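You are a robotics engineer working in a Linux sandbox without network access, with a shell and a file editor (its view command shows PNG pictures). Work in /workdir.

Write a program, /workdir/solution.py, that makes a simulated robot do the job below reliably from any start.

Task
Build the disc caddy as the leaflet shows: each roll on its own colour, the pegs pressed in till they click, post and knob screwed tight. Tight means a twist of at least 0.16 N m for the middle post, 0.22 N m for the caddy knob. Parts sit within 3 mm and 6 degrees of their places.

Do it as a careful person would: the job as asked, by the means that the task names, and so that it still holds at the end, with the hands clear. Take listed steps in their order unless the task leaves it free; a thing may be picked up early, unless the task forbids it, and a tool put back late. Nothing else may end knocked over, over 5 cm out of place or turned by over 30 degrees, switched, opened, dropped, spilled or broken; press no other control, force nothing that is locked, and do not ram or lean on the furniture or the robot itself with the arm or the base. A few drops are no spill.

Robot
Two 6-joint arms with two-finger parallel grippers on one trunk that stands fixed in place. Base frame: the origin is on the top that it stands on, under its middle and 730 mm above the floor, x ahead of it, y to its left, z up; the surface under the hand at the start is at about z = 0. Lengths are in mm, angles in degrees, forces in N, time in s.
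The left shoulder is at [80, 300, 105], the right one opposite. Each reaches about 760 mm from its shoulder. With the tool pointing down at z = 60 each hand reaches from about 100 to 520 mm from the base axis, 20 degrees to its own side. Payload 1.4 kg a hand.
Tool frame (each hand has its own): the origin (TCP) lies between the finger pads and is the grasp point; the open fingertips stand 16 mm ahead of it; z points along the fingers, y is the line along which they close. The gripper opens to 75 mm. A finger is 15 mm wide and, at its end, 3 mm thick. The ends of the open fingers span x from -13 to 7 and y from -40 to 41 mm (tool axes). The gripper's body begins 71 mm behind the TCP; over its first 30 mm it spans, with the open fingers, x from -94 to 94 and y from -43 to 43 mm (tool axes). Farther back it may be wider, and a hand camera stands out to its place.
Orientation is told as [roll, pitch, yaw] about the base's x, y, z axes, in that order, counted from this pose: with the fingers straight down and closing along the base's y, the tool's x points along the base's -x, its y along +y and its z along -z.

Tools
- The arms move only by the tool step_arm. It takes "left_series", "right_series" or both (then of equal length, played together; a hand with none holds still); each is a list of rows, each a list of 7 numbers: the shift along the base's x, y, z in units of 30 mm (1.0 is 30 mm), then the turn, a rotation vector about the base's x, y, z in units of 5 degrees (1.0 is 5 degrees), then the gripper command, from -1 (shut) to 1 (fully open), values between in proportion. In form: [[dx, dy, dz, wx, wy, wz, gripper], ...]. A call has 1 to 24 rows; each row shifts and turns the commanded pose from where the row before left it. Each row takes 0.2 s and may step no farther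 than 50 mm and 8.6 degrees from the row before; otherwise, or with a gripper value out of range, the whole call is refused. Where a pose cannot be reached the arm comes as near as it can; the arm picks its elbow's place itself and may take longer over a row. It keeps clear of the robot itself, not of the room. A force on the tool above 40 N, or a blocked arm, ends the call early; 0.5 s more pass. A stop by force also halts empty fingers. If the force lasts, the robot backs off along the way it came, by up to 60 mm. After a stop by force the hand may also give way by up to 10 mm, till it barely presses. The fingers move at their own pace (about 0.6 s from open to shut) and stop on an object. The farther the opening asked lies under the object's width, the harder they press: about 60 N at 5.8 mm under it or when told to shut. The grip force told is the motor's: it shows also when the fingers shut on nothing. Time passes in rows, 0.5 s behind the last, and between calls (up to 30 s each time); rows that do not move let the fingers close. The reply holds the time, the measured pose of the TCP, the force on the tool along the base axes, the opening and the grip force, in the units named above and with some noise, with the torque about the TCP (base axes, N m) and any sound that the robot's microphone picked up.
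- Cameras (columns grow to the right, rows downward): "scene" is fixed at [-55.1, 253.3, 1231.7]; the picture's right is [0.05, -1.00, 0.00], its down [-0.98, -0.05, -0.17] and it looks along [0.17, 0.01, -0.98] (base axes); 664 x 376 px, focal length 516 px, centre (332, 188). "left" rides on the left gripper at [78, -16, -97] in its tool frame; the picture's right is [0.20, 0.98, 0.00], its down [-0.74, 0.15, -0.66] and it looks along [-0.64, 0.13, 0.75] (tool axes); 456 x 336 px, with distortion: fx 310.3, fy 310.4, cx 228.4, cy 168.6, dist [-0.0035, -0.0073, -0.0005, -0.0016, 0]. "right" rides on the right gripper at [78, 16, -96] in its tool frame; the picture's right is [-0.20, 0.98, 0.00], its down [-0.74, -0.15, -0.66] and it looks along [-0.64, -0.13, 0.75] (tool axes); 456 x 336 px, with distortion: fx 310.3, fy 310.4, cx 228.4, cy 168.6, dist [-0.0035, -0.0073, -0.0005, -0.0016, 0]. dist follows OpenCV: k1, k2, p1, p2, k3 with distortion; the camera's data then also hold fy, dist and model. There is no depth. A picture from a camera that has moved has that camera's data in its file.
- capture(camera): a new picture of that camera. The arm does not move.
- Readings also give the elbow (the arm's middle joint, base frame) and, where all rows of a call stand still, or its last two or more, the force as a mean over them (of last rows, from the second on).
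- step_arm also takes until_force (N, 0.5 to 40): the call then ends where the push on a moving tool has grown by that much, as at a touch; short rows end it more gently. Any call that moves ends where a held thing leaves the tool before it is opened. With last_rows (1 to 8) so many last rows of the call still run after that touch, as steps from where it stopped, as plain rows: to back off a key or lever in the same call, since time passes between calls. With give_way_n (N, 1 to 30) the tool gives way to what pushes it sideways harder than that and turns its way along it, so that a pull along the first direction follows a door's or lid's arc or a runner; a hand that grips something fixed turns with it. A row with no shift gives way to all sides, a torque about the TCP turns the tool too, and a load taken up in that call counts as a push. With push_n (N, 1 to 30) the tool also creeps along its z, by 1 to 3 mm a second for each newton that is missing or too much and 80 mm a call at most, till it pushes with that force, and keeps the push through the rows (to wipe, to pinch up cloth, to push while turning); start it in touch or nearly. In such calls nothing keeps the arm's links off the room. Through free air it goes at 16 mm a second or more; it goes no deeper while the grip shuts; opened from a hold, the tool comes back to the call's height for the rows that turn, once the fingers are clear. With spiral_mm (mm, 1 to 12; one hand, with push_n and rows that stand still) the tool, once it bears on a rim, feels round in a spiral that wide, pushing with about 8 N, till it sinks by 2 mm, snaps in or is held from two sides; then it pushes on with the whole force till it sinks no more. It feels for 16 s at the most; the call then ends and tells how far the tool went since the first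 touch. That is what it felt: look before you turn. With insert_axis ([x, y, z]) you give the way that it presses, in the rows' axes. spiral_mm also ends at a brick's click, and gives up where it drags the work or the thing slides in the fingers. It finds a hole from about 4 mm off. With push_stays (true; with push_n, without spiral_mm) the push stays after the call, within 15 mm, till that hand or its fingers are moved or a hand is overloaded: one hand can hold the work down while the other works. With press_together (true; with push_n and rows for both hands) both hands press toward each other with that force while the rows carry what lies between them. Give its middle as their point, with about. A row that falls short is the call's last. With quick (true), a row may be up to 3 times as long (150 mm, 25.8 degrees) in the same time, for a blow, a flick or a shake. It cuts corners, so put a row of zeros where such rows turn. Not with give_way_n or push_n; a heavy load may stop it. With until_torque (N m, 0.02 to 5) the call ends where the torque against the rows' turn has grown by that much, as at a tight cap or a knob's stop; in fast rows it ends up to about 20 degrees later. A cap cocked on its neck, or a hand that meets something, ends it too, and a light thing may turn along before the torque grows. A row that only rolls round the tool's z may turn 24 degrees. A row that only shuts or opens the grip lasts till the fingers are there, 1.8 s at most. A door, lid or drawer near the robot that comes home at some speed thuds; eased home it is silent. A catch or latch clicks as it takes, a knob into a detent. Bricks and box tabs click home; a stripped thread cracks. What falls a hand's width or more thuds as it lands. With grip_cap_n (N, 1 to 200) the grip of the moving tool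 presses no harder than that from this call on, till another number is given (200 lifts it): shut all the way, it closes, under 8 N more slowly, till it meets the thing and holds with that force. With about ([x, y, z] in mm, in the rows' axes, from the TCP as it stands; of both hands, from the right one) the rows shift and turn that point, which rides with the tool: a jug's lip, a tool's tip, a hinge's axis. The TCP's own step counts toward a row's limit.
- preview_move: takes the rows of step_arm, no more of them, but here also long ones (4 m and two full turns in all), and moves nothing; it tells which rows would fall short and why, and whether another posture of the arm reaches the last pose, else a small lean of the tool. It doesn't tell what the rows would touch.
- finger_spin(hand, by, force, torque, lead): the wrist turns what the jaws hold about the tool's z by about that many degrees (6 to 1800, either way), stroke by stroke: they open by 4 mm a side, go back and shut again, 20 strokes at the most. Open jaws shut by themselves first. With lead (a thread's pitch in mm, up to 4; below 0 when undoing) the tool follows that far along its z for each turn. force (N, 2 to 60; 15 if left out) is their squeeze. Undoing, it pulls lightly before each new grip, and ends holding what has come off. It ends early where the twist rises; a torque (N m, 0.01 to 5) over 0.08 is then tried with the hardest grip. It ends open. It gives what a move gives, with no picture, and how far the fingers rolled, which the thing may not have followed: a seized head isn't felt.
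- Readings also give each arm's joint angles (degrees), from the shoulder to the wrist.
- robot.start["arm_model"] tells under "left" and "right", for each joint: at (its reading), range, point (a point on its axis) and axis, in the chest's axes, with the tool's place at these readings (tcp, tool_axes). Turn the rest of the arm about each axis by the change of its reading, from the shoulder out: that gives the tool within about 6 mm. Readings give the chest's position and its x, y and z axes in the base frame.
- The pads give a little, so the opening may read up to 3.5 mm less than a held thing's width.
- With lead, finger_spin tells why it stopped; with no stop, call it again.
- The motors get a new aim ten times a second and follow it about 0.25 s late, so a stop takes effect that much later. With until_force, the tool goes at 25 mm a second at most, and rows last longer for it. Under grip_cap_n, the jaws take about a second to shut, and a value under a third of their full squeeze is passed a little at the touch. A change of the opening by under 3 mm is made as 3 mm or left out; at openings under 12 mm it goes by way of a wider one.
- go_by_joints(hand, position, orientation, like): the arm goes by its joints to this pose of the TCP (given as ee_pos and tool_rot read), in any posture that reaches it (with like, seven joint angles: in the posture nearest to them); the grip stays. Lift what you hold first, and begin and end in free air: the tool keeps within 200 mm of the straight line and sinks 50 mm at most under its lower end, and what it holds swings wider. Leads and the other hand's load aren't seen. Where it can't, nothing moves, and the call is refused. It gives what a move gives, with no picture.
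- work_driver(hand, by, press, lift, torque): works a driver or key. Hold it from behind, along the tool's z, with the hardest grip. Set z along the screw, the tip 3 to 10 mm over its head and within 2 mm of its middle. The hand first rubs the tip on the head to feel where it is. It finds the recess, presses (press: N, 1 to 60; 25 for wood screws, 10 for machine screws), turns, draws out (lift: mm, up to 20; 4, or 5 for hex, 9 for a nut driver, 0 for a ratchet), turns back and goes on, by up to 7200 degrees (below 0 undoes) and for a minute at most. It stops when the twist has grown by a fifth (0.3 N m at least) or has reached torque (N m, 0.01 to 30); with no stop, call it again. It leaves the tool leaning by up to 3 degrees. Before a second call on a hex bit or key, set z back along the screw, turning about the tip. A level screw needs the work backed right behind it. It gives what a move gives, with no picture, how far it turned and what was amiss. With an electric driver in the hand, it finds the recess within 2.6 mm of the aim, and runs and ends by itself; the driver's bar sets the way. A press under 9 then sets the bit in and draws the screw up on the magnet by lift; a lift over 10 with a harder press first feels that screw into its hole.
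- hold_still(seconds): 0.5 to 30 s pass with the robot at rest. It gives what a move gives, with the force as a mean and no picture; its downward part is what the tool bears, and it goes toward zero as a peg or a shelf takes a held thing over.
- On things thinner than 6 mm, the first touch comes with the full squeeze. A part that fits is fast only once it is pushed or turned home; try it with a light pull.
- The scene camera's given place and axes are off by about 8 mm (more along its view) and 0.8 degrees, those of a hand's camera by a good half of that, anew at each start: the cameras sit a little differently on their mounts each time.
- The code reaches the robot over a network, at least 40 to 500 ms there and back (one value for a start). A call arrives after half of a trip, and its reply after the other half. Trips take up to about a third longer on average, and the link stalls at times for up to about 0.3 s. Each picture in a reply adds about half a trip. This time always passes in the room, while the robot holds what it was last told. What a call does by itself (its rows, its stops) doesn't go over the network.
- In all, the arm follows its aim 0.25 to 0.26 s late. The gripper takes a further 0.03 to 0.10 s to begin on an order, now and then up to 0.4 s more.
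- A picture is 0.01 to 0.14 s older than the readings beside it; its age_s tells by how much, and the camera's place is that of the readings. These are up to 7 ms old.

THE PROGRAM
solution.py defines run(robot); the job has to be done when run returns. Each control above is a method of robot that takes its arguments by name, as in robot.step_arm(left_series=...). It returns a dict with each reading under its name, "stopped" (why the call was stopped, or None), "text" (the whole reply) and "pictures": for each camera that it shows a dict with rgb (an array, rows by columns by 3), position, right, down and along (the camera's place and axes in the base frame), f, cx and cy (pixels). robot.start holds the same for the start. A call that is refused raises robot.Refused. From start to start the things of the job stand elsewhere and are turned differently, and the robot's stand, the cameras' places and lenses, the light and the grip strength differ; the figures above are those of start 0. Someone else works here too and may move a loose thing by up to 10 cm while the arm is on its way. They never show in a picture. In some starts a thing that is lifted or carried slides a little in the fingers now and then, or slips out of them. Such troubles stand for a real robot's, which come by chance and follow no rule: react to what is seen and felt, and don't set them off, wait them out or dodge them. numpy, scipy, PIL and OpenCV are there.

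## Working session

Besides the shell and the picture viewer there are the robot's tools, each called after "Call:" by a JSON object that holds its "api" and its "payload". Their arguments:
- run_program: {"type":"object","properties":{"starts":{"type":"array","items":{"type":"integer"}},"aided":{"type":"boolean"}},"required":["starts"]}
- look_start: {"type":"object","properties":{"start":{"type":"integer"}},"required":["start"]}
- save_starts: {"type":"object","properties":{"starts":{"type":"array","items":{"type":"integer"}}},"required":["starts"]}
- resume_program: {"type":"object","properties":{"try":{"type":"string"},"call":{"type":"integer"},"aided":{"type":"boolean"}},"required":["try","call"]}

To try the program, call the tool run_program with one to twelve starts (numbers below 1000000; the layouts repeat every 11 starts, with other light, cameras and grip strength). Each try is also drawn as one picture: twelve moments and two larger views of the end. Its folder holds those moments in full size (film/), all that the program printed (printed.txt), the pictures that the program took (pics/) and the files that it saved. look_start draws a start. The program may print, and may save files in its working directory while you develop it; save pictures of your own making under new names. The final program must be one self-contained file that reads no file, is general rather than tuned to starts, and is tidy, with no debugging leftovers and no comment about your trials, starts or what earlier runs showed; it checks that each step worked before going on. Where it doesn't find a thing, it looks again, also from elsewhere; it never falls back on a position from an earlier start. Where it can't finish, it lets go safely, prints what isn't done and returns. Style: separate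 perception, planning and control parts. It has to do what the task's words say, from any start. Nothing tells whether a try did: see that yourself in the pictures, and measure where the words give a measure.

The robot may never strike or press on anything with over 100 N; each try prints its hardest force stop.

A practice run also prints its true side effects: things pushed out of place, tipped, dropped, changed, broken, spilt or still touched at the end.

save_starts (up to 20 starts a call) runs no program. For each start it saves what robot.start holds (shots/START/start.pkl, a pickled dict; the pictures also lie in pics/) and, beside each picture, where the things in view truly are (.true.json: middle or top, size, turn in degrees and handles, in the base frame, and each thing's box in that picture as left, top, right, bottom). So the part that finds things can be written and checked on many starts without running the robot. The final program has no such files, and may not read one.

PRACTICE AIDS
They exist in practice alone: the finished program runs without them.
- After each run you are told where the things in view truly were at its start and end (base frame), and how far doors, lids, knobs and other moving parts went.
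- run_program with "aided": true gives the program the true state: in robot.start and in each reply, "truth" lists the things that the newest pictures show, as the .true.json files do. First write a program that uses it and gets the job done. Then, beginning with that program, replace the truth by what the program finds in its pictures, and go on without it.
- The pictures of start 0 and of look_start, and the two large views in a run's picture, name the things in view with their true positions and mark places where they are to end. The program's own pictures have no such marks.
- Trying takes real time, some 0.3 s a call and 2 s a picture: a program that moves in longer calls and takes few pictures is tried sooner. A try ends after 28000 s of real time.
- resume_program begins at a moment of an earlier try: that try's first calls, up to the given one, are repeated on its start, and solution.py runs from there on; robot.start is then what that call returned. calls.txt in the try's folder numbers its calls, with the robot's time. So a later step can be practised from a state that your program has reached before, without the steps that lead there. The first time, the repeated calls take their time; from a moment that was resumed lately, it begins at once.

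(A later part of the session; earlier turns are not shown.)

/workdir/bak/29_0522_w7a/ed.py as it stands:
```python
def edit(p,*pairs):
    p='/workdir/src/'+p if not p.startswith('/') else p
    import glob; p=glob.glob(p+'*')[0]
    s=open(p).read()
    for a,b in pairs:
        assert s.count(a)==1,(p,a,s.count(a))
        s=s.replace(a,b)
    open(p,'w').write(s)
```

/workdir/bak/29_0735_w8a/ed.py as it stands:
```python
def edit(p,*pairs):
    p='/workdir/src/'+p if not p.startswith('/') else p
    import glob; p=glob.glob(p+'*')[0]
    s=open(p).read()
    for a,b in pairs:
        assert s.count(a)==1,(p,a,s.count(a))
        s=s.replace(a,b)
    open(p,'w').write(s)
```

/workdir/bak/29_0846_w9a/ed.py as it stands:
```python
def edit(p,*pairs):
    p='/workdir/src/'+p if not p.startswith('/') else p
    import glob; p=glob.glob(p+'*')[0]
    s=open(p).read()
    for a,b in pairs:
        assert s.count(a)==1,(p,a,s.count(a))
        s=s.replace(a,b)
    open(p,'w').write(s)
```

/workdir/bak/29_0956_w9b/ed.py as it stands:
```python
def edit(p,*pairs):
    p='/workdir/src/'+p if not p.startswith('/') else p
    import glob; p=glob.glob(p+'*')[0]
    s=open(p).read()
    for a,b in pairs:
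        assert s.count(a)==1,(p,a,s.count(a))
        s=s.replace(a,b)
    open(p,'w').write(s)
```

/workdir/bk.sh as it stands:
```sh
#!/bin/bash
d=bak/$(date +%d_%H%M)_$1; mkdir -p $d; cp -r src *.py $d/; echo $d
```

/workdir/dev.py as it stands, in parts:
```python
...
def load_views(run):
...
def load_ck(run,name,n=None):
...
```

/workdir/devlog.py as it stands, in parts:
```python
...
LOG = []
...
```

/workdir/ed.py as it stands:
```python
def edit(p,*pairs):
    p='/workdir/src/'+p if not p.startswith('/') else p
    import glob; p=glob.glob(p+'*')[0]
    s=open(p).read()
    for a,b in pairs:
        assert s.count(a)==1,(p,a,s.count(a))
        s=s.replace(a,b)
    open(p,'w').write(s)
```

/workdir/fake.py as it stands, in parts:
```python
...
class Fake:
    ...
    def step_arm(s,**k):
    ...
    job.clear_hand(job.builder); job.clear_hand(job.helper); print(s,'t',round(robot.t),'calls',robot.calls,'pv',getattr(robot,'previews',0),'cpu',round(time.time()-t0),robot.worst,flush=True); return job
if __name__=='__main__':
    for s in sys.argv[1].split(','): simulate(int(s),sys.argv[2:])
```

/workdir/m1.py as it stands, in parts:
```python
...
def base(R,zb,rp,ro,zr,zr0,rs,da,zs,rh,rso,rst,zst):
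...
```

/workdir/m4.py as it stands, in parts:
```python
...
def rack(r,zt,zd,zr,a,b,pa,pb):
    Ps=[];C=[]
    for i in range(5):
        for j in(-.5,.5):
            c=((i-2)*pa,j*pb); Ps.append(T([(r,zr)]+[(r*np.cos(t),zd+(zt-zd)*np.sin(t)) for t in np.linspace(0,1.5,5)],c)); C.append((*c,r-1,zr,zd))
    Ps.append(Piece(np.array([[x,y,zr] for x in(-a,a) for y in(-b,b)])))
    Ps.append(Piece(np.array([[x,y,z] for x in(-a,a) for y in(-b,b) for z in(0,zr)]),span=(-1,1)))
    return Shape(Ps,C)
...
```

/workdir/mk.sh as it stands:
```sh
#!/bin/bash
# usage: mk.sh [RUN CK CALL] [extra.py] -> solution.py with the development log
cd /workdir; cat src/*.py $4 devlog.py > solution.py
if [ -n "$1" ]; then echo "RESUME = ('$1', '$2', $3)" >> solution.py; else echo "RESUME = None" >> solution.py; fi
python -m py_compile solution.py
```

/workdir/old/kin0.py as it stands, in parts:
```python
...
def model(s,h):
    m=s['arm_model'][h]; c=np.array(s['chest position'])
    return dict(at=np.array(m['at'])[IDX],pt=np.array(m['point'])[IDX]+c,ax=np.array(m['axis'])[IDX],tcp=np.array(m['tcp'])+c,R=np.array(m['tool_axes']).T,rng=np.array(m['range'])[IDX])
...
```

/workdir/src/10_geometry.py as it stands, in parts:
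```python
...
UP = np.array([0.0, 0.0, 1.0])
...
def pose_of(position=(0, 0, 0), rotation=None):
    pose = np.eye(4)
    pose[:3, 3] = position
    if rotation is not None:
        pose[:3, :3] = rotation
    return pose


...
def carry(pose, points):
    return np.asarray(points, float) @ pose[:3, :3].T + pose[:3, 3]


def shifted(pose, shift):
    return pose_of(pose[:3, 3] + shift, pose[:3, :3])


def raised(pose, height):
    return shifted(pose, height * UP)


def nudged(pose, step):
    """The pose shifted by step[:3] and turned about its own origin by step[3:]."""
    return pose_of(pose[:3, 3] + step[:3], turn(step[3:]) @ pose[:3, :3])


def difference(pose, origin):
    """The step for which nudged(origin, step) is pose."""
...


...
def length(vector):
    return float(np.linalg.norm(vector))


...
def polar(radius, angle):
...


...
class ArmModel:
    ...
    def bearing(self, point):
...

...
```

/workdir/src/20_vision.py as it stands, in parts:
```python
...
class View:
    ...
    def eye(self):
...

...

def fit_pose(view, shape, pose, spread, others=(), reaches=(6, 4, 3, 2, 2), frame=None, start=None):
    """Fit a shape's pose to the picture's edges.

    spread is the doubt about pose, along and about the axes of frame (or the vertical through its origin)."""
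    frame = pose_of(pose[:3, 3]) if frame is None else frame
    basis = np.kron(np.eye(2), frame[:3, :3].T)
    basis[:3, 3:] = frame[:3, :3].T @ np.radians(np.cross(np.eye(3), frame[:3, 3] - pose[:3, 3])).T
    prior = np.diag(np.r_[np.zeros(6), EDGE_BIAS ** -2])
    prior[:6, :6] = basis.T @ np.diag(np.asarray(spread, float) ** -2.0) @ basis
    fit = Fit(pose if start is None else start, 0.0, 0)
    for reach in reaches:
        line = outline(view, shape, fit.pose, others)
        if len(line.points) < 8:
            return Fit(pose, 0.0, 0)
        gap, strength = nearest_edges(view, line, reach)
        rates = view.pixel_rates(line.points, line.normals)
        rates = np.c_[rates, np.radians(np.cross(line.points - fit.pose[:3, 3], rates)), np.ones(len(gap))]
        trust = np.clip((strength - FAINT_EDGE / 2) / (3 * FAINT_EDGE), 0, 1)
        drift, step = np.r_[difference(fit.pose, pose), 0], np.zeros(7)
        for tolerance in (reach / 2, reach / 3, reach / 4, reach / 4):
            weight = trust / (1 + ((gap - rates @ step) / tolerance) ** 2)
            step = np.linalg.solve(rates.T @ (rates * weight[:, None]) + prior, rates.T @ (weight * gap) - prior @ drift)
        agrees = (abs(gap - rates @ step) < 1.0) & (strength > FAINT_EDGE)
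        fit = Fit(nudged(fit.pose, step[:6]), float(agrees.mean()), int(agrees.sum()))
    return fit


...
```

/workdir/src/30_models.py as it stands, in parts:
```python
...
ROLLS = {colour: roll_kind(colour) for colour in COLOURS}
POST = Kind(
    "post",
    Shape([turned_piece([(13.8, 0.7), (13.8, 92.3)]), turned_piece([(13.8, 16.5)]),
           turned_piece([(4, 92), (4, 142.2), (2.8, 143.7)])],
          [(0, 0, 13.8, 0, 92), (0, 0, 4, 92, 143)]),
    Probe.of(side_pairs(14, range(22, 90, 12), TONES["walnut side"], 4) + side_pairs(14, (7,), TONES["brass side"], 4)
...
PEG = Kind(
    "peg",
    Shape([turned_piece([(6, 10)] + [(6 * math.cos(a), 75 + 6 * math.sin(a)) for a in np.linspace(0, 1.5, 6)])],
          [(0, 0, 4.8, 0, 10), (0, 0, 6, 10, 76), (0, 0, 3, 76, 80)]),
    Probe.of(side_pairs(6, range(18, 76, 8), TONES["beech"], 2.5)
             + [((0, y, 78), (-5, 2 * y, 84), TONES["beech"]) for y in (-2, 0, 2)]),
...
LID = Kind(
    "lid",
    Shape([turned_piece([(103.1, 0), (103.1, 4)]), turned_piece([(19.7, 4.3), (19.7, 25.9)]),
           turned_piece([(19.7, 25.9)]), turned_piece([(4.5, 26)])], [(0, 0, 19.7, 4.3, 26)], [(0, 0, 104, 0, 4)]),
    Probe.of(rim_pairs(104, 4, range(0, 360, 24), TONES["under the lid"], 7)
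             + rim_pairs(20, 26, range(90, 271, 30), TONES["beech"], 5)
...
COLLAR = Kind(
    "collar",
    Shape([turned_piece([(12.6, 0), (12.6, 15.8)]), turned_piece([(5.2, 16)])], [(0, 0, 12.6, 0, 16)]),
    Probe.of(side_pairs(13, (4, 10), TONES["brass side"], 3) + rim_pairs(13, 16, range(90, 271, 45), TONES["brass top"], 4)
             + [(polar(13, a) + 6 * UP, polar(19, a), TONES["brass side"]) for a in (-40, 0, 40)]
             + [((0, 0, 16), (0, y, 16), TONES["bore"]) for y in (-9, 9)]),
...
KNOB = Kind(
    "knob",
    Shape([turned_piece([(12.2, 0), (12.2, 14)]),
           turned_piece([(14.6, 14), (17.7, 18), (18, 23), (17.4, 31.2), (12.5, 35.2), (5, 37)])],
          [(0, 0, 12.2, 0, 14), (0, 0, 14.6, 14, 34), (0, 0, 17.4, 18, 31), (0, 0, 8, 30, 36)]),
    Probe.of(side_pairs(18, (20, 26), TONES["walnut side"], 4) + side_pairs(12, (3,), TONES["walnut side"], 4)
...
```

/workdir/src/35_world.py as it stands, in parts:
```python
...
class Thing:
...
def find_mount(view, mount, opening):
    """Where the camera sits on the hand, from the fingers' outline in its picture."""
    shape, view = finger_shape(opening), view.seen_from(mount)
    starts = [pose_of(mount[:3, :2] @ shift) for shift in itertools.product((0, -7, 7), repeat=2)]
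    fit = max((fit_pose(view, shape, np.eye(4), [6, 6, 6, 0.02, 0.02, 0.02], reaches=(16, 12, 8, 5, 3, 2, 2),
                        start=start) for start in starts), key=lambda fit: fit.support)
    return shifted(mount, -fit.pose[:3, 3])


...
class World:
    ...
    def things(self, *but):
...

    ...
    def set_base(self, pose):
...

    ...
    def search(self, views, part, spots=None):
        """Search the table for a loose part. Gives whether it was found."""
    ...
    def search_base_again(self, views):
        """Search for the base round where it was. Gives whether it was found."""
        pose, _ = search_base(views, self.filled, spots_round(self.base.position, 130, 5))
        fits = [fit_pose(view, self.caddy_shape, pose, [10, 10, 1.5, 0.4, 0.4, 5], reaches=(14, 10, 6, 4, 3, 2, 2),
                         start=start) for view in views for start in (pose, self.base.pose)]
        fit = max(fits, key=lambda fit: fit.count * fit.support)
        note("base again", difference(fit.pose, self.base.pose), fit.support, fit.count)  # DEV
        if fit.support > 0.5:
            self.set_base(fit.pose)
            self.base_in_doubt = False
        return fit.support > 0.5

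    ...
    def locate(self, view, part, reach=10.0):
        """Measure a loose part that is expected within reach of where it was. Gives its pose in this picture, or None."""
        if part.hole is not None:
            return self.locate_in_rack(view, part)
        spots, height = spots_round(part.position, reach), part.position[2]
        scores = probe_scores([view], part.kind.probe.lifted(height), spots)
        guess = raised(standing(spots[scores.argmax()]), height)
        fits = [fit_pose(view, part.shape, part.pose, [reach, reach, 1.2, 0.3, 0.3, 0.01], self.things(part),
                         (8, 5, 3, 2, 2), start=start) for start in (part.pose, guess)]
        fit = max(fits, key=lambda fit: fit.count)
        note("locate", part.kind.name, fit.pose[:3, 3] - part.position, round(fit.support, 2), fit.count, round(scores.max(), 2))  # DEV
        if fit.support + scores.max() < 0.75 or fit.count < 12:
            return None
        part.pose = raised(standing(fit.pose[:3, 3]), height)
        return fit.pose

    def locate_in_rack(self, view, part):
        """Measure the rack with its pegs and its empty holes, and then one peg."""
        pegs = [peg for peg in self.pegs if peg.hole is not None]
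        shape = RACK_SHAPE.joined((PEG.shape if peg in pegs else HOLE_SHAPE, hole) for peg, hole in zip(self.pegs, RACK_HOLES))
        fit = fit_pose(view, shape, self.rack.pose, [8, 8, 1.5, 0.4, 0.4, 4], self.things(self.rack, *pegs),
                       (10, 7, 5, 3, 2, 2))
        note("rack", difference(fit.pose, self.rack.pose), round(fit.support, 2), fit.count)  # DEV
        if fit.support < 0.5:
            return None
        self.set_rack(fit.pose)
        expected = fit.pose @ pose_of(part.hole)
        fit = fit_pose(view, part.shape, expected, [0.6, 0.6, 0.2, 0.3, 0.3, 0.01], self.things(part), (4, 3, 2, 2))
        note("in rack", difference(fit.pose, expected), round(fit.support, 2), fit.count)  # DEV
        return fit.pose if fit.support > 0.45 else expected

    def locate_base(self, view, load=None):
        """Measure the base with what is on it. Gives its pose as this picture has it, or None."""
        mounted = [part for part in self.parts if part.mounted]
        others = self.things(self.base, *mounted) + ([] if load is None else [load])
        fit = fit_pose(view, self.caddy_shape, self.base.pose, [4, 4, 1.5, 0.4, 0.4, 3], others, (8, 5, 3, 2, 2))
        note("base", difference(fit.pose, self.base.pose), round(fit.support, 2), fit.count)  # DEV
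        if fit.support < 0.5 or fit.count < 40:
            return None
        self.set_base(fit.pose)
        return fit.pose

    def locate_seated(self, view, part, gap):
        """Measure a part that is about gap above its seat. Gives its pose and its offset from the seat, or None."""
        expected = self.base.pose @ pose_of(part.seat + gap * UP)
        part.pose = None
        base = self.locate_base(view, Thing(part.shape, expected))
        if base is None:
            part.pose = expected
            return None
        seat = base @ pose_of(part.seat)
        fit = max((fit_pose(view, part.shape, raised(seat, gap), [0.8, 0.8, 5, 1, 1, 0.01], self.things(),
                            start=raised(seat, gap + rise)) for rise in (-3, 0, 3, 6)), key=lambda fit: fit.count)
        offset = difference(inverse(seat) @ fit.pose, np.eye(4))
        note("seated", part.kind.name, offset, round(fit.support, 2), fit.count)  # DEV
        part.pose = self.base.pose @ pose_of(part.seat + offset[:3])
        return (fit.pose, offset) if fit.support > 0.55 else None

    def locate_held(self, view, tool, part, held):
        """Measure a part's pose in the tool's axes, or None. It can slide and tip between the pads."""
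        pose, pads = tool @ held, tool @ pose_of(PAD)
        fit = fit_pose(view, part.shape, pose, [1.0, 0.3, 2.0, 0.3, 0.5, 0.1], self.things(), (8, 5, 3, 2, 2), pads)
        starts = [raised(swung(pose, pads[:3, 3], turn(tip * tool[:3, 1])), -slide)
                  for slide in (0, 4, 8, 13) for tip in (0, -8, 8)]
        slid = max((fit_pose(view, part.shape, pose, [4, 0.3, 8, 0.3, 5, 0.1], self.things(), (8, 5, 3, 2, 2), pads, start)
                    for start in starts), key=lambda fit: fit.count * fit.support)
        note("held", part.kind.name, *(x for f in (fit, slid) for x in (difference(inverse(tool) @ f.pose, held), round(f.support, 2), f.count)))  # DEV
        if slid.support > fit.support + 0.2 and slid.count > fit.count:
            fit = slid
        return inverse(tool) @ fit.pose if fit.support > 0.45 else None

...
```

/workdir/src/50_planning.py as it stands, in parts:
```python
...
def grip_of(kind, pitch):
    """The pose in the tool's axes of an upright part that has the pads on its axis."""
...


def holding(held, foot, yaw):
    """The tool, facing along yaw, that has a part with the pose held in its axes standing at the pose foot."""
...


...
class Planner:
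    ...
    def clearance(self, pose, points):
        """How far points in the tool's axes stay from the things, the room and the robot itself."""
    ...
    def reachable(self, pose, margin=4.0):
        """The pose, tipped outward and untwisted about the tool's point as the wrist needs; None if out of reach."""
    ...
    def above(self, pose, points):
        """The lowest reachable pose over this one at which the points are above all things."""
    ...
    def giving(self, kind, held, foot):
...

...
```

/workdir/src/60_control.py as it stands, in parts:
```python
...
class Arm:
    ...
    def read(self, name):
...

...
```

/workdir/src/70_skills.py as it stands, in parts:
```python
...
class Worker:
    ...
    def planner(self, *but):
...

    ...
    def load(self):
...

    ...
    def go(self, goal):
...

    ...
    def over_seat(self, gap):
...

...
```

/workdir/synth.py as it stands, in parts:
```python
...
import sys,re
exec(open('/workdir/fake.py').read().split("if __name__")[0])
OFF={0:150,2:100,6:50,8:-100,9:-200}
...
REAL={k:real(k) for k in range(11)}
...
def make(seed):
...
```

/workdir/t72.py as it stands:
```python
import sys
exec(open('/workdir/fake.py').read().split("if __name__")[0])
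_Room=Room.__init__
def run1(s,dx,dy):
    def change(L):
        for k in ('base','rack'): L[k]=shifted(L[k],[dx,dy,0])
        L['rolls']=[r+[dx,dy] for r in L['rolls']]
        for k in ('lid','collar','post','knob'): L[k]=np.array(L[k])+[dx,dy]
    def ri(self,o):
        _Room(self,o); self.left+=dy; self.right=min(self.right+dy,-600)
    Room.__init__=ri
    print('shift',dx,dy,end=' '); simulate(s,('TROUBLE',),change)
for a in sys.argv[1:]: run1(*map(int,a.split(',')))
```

View /workdir/tmp/a.png

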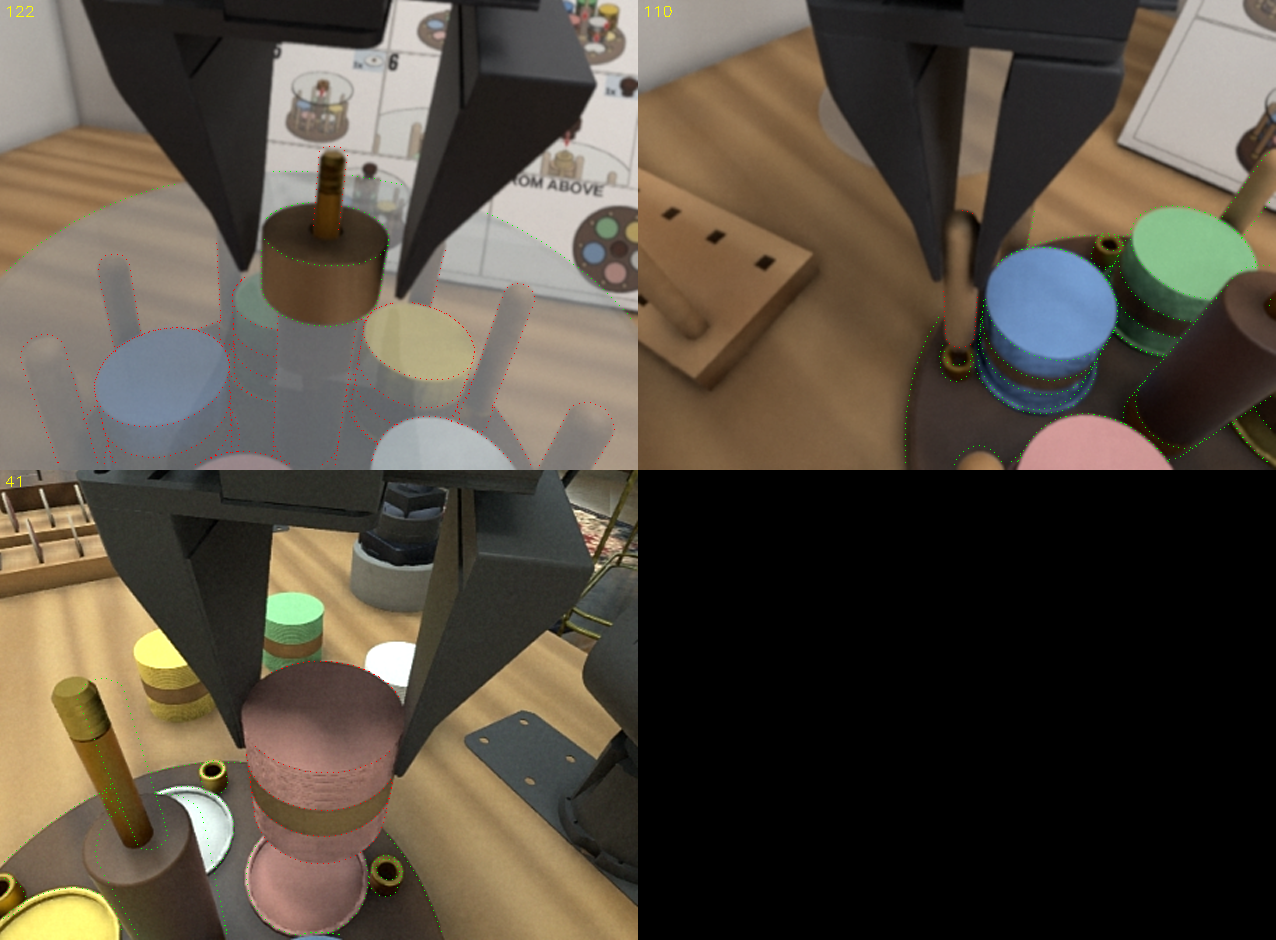

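```bash
cd /workdir && sed -n 1,23p dev.py | cut -c1-200; cat > t74.py <<'E'
exec(open('/workdir/dev.py').read())
import re
rng=np.random.default_rng(0)
rows=[]
for run in sorted(glob.glob('runs/04[45]_start*'))[int(sys.argv[1])::2]:
    run=run[5:]; start,LOG,V=load_views(run); n=0; items=[]
    for l in open(f'runs/{run}/notes.txt'):
        m=re.search(r'CHECKPOINT (\d+)',l)
        if m: n=int(m[1])
        m=re.search(r'p(\d+) t\d+\] base \[.*\] ([\d.]+) (\d+)$',l)
        if m and n>0 and (float(m[2])<0.64 or rng.random()<0.03 or n==16 and rng.random()<.3): items.append((int(m[1]),n,float(m[2])))
    for p,n,s in items:
        w=load_ck(run,str(n)).world; E=[e for e in LOG if e['kind']=='fit' and e['pic']==p]; e=[e for e in E if e['name']=='base'][-1]
        v=V[p]; v.pose=e['cam']; w.set_base(e['prior']); SH={x.name:x.shape for x in [POST,PEG,LID,COLLAR,KNOB,*ROLLS.values()]}
        o=[x for x in E if x['name'] in SH]; others=[Thing(SH[o[0]['name']],max(o,key=lambda x:x['count'])['pose'])] if o else []
        sh=w.caddy_shape; out=[]
        for R in ((8,5,3,2,2),(14,8,5,3,2,2)):
            f=fit_pose(v,sh,e['prior'],[4,4,1.5,.4,.4,3],others,R); out.append(f)
        wrong=[fit_pose(v,sh,nudged(e['prior'],np.r_[polar(rng.uniform(20,80),rng.uniform(0,360)),0,0,rng.uniform(-15,15)]),[4,4,1.5,.4,.4,3],others,(14,8,5,3,2,2)) for _ in range(3)]
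        rows.append((run,p,n,s,out[0].support,out[1].support,length(difference(out[0].pose,out[1].pose)[:3]),[(f.support,length(difference(f.pose,out[1].pose)[:3])) for f in wrong]))
pickle.dump(rows,open(f'tmp/r{sys.argv[1]}.pkl','wb'))
E
export OMP_NUM_THREADS=1; (python t74.py 0 & python t74.py 1; wait); python - <<'E'
import pickle,numpy as np
R=pickle.load(open('/workdir/tmp/r0.pkl','rb'))+pickle.load(open('/workdir/tmp/r1.pkl','rb'))
print(len(R))
for r in sorted(R,key=lambda r:min(r[4],r[5]))[:22]: print(r[0],r[1],r[2],'%.2f %.2f %.2f d=%.1f'%r[3:7])
print('changed',[(r[0][-2:],r[1],round(r[4],2),round(r[5],2)) for r in R if abs(r[4]-r[5])>.05])
for lo,hi in ((1,5),(6,15),(16,16),(17,19)):
    W=np.array([s for r in R if lo<=r[2]<=hi for s,d in r[7] if d>8]); print(lo,hi,len(W),np.percentile(W,[50,90,99,100]).round(2))
E
```

```text
import glob, pickle, sys, json
for f in sorted(glob.glob('/workdir/src/*.py')): exec(compile(open(f).read(),f,'exec'))
from mont import montage, bgr
np.set_printoptions(precision=2,suppress=True,linewidth=170)
def draw(view,items,scale=2,crop=None,gain=1):
    im=cv2.resize(np.clip(view.rgb[:,:,::-1]*gain,0,255).astype(np.uint8),None,fx=scale,fy=scale,interpolation=cv2.INTER_CUBIC)
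    for k,it in enumerate(items):
        px=it if isinstance(it,np.ndarray) else outline(view,it[0],it[1],spacing=max(1.5,6/scale)).pixels
        for u in px: cv2.circle(im,tuple(np.round((u+.5)*scale-.5).astype(int)),0 if scale<3 else 1,[(0,0,255),(0,255,0),(255,255,0),(255,0,255)][k%4],-1)
    if crop is not None:
        c,w,h=crop; c=(np.array(c)*scale).astype(int); im=cv2.copyMakeBorder(im,h,h,w,w,0)[max(c[1]+h//2,0):,max(c[0]+w//2,0):][:h,:w]
    return im
def load_views(run):
    start,LOG=pickle.load(open(f'/workdir/runs/{run}/log.pkl','rb')); V={}; last=None
    files=sorted(f for f in glob.glob(f'/workdir/runs/{run}/pics/*.png') if not f.split('/')[-1].startswith('000'))
    files.sort(key=lambda f:int(f.split('/')[-1].split('_')[0])); files=files[len(files)-sum(e['kind']=='capture' for e in LOG):]
    for e in LOG:
        if e['kind']=='capture': last=e
        if e['kind']=='view':
            side=e['side']; m=dict(last['meta'][side]); m['rgb']=cv2.imread(files[last['pic']-1])[:,:,::-1]
            v=View(m,e['mount']); v.hide(c.reshape(8,3) for c in hand_sections(e['opening'],HAND_BOXES[:1])); v.angles=e['angles']; v.pose=e['pose']; v.e=e; v.n=last['n']; v.index=e['pic']; V[e['pic']
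    return start,LOG,V
def note(*a): print(*a)
84
044_start39 122 16 0.50 0.50 0.51 d=0.0
045_start49 41 2 0.55 0.55 0.86 d=1.0
044_start46 135 16 0.56 0.56 0.56 d=0.0
044_start41 119 16 0.56 0.56 0.56 d=0.0
044_start39 110 14 0.58 0.58 0.58 d=0.1
044_start40 105 14 0.58 0.58 0.58 d=0.0
044_start44 39 2 0.58 0.58 0.85 d=0.5
044_start44 122 16 0.59 0.59 0.59 d=0.0
045_start53 56 2 0.59 0.59 0.59 d=0.0
044_start40 38 2 0.60 0.60 0.80 d=0.7
044_start46 141 17 0.62 0.62 0.61 d=0.1
044_start39 114 15 0.67 0.67 0.61 d=1.8
045_start50 116 16 0.62 0.62 0.61 d=0.0
044_start40 73 8 0.61 0.62 0.62 d=0.2
044_start39 99 12 0.62 0.62 0.62 d=0.0
044_start47 115 15 0.62 0.62 0.62 d=0.0
044_start44 93 11 0.62 0.63 0.62 d=0.0
044_start39 109 14 0.63 0.63 0.63 d=0.0
044_start40 104 14 0.63 0.63 0.63 d=0.0
044_start38 40 2 0.63 0.63 0.87 d=0.5
044_start44 92 11 0.63 0.63 0.63 d=0.0
044_start46 114 12 0.63 0.63 0.63 d=0.0
changed [('39', 114, 0.67, 0.61), ('49', 41, 0.55, 0.86), ('38', 40, 0.63, 0.87), ('40', 38, 0.6, 0.8), ('44', 39, 0.58, 0.85)]
1 5 57 [0.15 0.23 0.27 0.28]
6 15 99 [0.21 0.36 0.56 0.57]
16 16 80 [0.21 0.37 0.48 0.51]
17 19 15 [0.24 0.28 0.29 0.29]
```

```bash
cd /workdir && python - <<'E'
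from ed import edit
edit('20',('''def fit_pose(view, shape''','''def best_fit(fits):
    return max(fits, key=lambda fit: fit.count * fit.support)


def fit_pose(view, shape'''))
edit('35',('''    fit = max((fit_pose(view, shape, np.eye(4), [6, 6, 6, 0.02, 0.02, 0.02], reaches=(16, 12, 8, 5, 3, 2, 2),
                        start=start) for start in starts), key=lambda fit: fit.support)
''','''    fit = best_fit(fit_pose(view, shape, np.eye(4), [6, 6, 6, 0.02, 0.02, 0.02], reaches=(16, 12, 8, 5, 3, 2, 2),
                            start=start) for start in starts)
'''),
('''        fits = [fit_pose(view, self.caddy_shape, pose, [10, 10, 1.5, 0.4, 0.4, 5], reaches=(14, 10, 6, 4, 3, 2, 2),
                         start=start) for view in views for start in (pose, self.base.pose)]
        fit = max(fits, key=lambda fit: fit.count * fit.support)
''','''        fit = best_fit(fit_pose(view, self.caddy_shape, pose, [10, 10, 1.5, 0.4, 0.4, 5], (), (14, 10, 6, 4, 3, 2, 2),
                                start=start) for view in views for start in (pose, self.base.pose))
'''),
('''        fits = [fit_pose(view, part.shape, part.pose, [reach, reach, 1.2, 0.3, 0.3, 0.01], self.things(part),
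                         (8, 5, 3, 2, 2), start=start) for start in (part.pose, guess)]
        fit = max(fits, key=lambda fit: fit.count)
''','''        fit = best_fit(fit_pose(view, part.shape, part.pose, [reach, reach, 1.2, 0.3, 0.3, 0.01], self.things(part),
                                (8, 5, 3, 2, 2), start=start) for start in (part.pose, guess))
'''),
('''        fit = fit_pose(view, shape, self.rack.pose, [8, 8, 1.5, 0.4, 0.4, 4], self.things(self.rack, *pegs),
                       (10, 7, 5, 3, 2, 2))
''','''        starts = [shifted(self.rack.pose, aside * view.pose[:3, 0] * [1, 1, 0]) for aside in (0, -10, 10)]
        fit = best_fit(fit_pose(view, shape, self.rack.pose, [8, 8, 1.5, 0.4, 0.4, 4], self.things(self.rack, *pegs),
                                (10, 7, 5, 3, 2, 2), start=start) for start in starts)
'''),
('''        if fit.support < 0.5:
            return None
        self.set_rack''','''        if fit.support < 0.55:
            return None
        self.set_rack'''),
('''others, (8, 5, 3, 2, 2))
        note("base", ''','''others, (14, 8, 5, 3, 2, 2))
        note("base", '''),
('''        if fit.support < 0.5 or fit.count < 40:''','''        if fit.support < 0.4 or fit.count < 40:'''),
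('''        fit = max((fit_pose(view, part.shape, raised(seat, gap), [0.8, 0.8, 5, 1, 1, 0.01], self.things(),
                            start=raised(seat, gap + rise)) for rise in (-3, 0, 3, 6)), key=lambda fit: fit.count)
''','''        fit = best_fit(fit_pose(view, part.shape, raised(seat, gap), [0.8, 0.8, 5, 1, 1, 0.01], self.things(),
                                start=raised(seat, gap + rise)) for rise in (-3, 0, 3, 6))
'''),
('''        slid = max((fit_pose(view, part.shape, pose, [4, 0.3, 8, 0.3, 5, 0.1], self.things(), (8, 5, 3, 2, 2), pads, start)
                    for start in starts), key=lambda fit: fit.count * fit.support)
''','''        slid = best_fit(fit_pose(view, part.shape, pose, [4, 0.3, 8, 0.3, 5, 0.1], self.things(), (8, 5, 3, 2, 2),
                                 pads, start) for start in starts)
'''))
E
cat > t75.py <<'E'
exec(open('/workdir/dev.py').read())
start,LOG,V=load_views('044_start46'); w=load_ck('044_start46','6').world; v=V[74]; v.pose=[e for e in LOG if e['kind']=='fit' and e['pic']==74][0]['cam']
w.locate_in_rack(v,w.pegs[0])
E
python t75.py
cat > t76.py <<'E'
exec(open('/workdir/dev.py').read())
note=lambda *a:None
job=load_ck('045_start50','6'); w=job.world; b=job.builder; b.arm.allows=lambda *a:True; B0=w.base.pose.copy()
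for dx in (0,-10,-20,-30):
    w.set_base(shifted(B0,[dx,0,0])); pl=b.planner(); S=[carry(w.base.pose,p.seat) for p in w.pegs]; s=min(S,key=lambda s:length(s-pl.model.foot)); print('dx',dx,'r',round(length((s-pl.model.foot)[:2])))
    for pitch in (0,8,16,24,32,-8,-16,-24):
        g=grip_of(PEG,pitch); m,yaw=pl.giving(PEG,g,s); up=pl.reachable(holding(g,pose_of(s+55*UP),yaw))
        print('  ',pitch,round(m,1),round(yaw-pl.model.bearing(s)),'up',up is not None and round(length(difference(up,holding(g,pose_of(s+55*UP),yaw))[3:])),end=';')
    print()
E
python t76.py
```

```text
rack [-3.38 14.4   2.01  0.95  0.63  0.81] 0.86 428
in rack [ 0.04 -0.06 -0.   -0.03  0.05  0.  ] 0.91 32
dx 0 r 103
   0 35.1 55 up 18;   8 36.2 55 up 12;   16 39.0 45 up 8;   24 37.2 40 up False;   32 30.7 40 up False;   -8 33.6 55 up False;   -16 32.2 55 up False;   -24 -3.3 -80 up False;
dx -10 r 93
   0 33.8 55 up False;   8 34.2 55 up 18;   16 33.7 -40 up 12;   24 28.8 -40 up False;   32 24.2 -35 up False;   -8 32.6 55 up False;   -16 -2.6 -35 up False;   -24 -4.3 -70 up False;
dx -20 r 83
   0 27.7 -50 up False;   8 26.0 -45 up 21;   16 -1.5 40 up 20;   24 -2.3 -45 up False;   32 -2.4 -25 up False;   -8 -1.8 -45 up False;   -16 -3.3 0 up 36;   -24 -5.1 -55 up False;
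dx -30 r 73
   0 -2.0 -45 up False;   8 -2.3 -55 up False;   16 -2.6 -50 up False;   24 -2.8 -35 up False;   32 -3.3 -15 up False;   -8 -2.4 0 up 36;   -16 -4.1 0 up 42;   -24 -5.8 -40 up False;
```

```bash
cd /workdir && python - <<'E'
from ed import edit
edit('50',('''    def gate(self, pose, points):
        """The pose over this one that is above all things, or else the highest that needs little tipping."""
        options = itertools.chain([self.above(pose, points)],
                                  (self.reachable(raised(pose, height)) for height in range(150, 0, -15)))
        return next((option for option in options
                     if option is not None and length(difference(option, pose)[3:]) < 33), pose)
''','''    def highest(self, pose, rise):
        """The highest pose, up to rise over this one, that needs little tipping."""
        options = (self.reachable(raised(pose, height)) for height in np.arange(rise, 0, -12))
        return next((option for option in options if little_tipped(option, pose)), pose)

    def gate(self, pose, points):
        """The pose over this one that is above all things, or else as high as the arm gets there."""
        over = self.above(pose, points)
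        return over if little_tipped(over, pose) else self.highest(pose, 150)
'''),('''def joint_path(''','''def little_tipped(option, pose):
    return option is not None and length(difference(option, pose)[3:]) < 33


def joint_path('''))
edit('70',('''        self.go(planner.reachable(self.over_seat(kind.entry + 45)))
''','''        self.go(planner.highest(self.over_seat(kind.entry + 7), 38))
'''))
E
./mk.sh; export OMP_NUM_THREADS=1; (timeout 560 python t72.py 6,-10,0 6,-20,0 6,-15,-20 > tmp/f1.txt 2>&1 &  timeout 560 python synth.py "[38]" > tmp/f2.txt 2>&1; wait); cat tmp/f1.txt tmp/f2.txt | grep -v "^Trouble" | uniq -c | cut -c1-250
```

```text
      1 shift -10 0 6 t 938 calls 440 pv 137 cpu 39 {'joint': (1.8, 'green roll', 130), 'hand': (8.0, 'collar', 391), 'load': (8.0, 'peg', 274)}
      1 shift -20 0 6 t 951 calls 446 pv 167 cpu 43 {'joint': (1.8, 'pink roll', 98), 'hand': (6.3, 'peg', 334), 'load': (-9.6, 'peg', 335, ('[176, 336, 25, 70]', [142.0, 326.0, 128.0], 'bring>go'))}
      1 shift -15 -20 6 t 954 calls 442 pv 167 cpu 39 {'joint': (1.7, 'knob', 418), 'hand': (1.5, 'peg', 336, ('own', [144.0, 303.0, 139.0], 'bring>go')), 'load': (-2.5, 'peg', 337, ('[181, 316, 25, 70]', [144.0, 303.0, 138.0], 'bring>sink_to'))}
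      1 seed 38 from 10 dy -150 base [300. 122.] Trouble: the knob is out of reach
      8     TROUBLE the knob is out of reach
      1 GAVE UP knob t 919 cpu 196 L/R 18 1 {}
```

```bash
cd /workdir && python - <<'E'
from ed import edit
edit('50',('''    def highest(self, pose, rise):
        """The highest pose, up to rise over this one, that needs little tipping."""
        options = (self.reachable(raised(pose, height)) for height in np.arange(rise, 0, -12))
        return next((option for option in options if little_tipped(option, pose)), pose)
''','''    def highest(self, pose, rise, points):
        """The highest pose, up to rise over this one, that needs little tipping and keeps the points clear."""
        options = (self.reachable(raised(pose, height)) for height in np.arange(rise, 0, -12))
        return next((option for option in options
                     if little_tipped(option, pose) and self.clearance(option, points) > 3), pose)
'''),('self.highest(pose, 150)','self.highest(pose, 150, points)'))
edit('70',('''planner.highest(self.over_seat(kind.entry + 7), 38))''','''planner.highest(self.over_seat(kind.entry + 7), 38, self.load))'''))
E
cat > t77.py <<'E'
exec(open('/workdir/synth.py').read().split("if __name__")[0].replace("exec(open('/workdir/fake.py').read().split(\"",""),{}) if 0 else None
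import synth
from synth import *
k,dy,L=make(38); print({a:np.round(b[:2,3] if np.ndim(b)==2 and len(b)==4 else b).tolist() for a,b in L.items() if a not in('leaf','ys')}); ys=REAL[0]['ys']; print([(y,round(x)) for y,x in zip(ys[::8],L['leaf'][::8]) if x<900])
E
sed -i '1d' t77.py; python - <<'E'
s=open('/workdir/synth.py').read()
print(s.count('__name__'))
E
cat > t77.py <<'E'
s=open('/workdir/synth.py').read(); exec(s[:s.rindex('if __name__')])
k,dy,L=make(38); print({a:np.round(b[:2,3] if a in('base','rack') else b).tolist() for a,b in L.items() if a not in('leaf','ys')}); ys=REAL[0]['ys']; print([(int(y),round(x)) for y,x in zip(ys[::8],L['leaf'][::8]) if x<900])
for k in range(11): print(k,REAL[k]['post'],REAL[k]['knob'],end=' | ')
E
python t77.py; export OMP_NUM_THREADS=1; (timeout 560 python t72.py 6,-20,0  > tmp/f1.txt 2>&1 &  timeout 560 python t72.py 6,-15,-20 > tmp/f2.txt 2>&1; wait); cat tmp/f1.txt tmp/f2.txt | grep -v "^Trouble" | uniq -c | cut -c1-250
```

```text
2
{'base': [300.0, 122.0], 'rack': [174.0, 361.0], 'rolls': [[299.0, -124.0], [127.0, -33.0], [275.0, -55.0], [177.0, -146.0], [385.0, -63.0]], 'lid': [419.0, 363.0], 'collar': [369.0, -139.0], 'post': [419.0, -159.0], 'knob': [125.0, -238.0], 'wall': 610.0}
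[(-620, 495), (-580, 500), (-540, 490), (-500, 485), (-460, 485), (-420, 485), (-380, 485), (-340, 605), (-300, 600), (-260, 505), (-220, 505), (-180, 490), (-140, 490), (-100, 490), (-60, 490), (-20, 490), (20, 490), (60, 495), (100, 495), (140, 495), (180, 495)]
0 [355.  88.] [222.  70.] | 1 [378. -88.] [252. -75.] | 2 [415.  40.] [272.  10.] | 3 [372. -60.] [228. -92.] | 4 [330. -78.] [120.  30.] | 5 [442. -88.] [180. -62.] | 6 [348. -38.] [130. -42.] | 7 [ 312. -102.] [ 172. -105.] | 8 [ 325. -195.] [ 268. -208.] | 9 [ 382. -310.] [ 228. -318.] | 10 [432. -25.] [128. -82.] |       1 shift -20 0 Trouble: no clear way to a pose
      1     TROUBLE no clear way to a pose
      1     TROUBLE the peg cannot be brought to its place in this grip
      6     TROUBLE no clear way to a pose
      1    gave up peg giving up after too many attempts at one step
      1 6 t 821 calls 369 pv 171 cpu 64 {'joint': (1.8, 'peg', 344), 'hand': (9.8, 'white roll', 159), 'load': (8.2, 'peg', 332)}
      1 shift -15 -20 Trouble: no clear way to a pose
      1     TROUBLE no clear way to a pose
      1     TROUBLE the peg cannot be brought to its place in this grip
      6     TROUBLE no clear way to a pose
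      1    gave up peg giving up after too many attempts at one step
      1 6 t 825 calls 370 pv 169 cpu 65 {'joint': (1.7, 'blue roll', 139), 'hand': (9.7, 'yellow roll', 79), 'load': (8.0, 'peg', 243)}
```

```bash
cd /workdir && python - <<'E'
from ed import edit
edit('50',('''    def highest(self, pose, rise, points):
        """The highest pose, up to rise over this one, that needs little tipping and keeps the points clear."""
        options = (self.reachable(raised(pose, height)) for height in np.arange(rise, 0, -12))
        return next((option for option in options
                     if little_tipped(option, pose) and self.clearance(option, points) > 3), pose)
''','''    def highest(self, pose, rise):
        """The highest pose, up to rise over this one, that needs little tipping."""
        options = (self.reachable(raised(pose, height)) for height in np.arange(rise, 0, -12))
        return next((option for option in options if little_tipped(option, pose)), pose)
'''),('self.highest(pose, 150, points)','self.highest(pose, 150)'))
edit('70',('''planner.highest(self.over_seat(kind.entry + 7), 38, self.load))''','''planner.highest(self.over_seat(kind.entry + 7), 38))'''))
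E
./bk.sh w9c; grep -l "left the tool" runs/*/notes.txt | while read f; do echo "$f: $(grep -E "=====|left the tool" $f | grep -B1 "left the tool" | grep ===== | cut -d']' -f2 | tr '\n' ' ')"; done | cut -c6-
```

```text
bak/29_1029_w9c
028_start0/notes.txt:  ===== peg 
028_start2/notes.txt:  ===== blue roll 
031_start10/notes.txt:  ===== green roll 
031_start2/notes.txt:  ===== post 
031_start7/notes.txt:  ===== lid 
035_start13/notes.txt:  ===== yellow roll 
035_start14/notes.txt:  ===== pink roll 
042_start28/notes.txt:  ===== pink roll  ===== yellow roll 
044_start45/notes.txt:  ===== collar 
044_start46/notes.txt:  ===== white roll 
045_start55/notes.txt:  ===== white roll 
```

```bash
cd /workdir && ./mk.sh; cat > sm.sh <<'E'
#!/bin/bash
# sm.sh RUNPREFIX : one line per try
for d in runs/$1_start*; do f=$d/notes.txt; echo "${d#runs/} snaps $(grep -c -E "! step_arm.*(snap|click)" $f) rims $(grep -c ' rim ' $f) cal $(grep -c calibrated $f) picks $(grep -c '] opening' $f) tw $(grep twists $f | sed 's/.* \([0-9.]*\) *\]$/\1/' | tr '\n' ' ') z $(grep 'seated post' $f | tail -1 | sed 's/.*post \[//' | awk '{print $3}') $(grep 'seated knob' $f | tail -1 | sed 's/.*knob \[//' | awk '{print $3}') $(grep -E '  ! ' $f | grep -c -E 'leant|crack|thud') $(grep -E 'TROUBLE' $f | cut -c1-60| tr '\n' ' ')"; done
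E
chmod +x sm.sh
```

```text
(no output)
```

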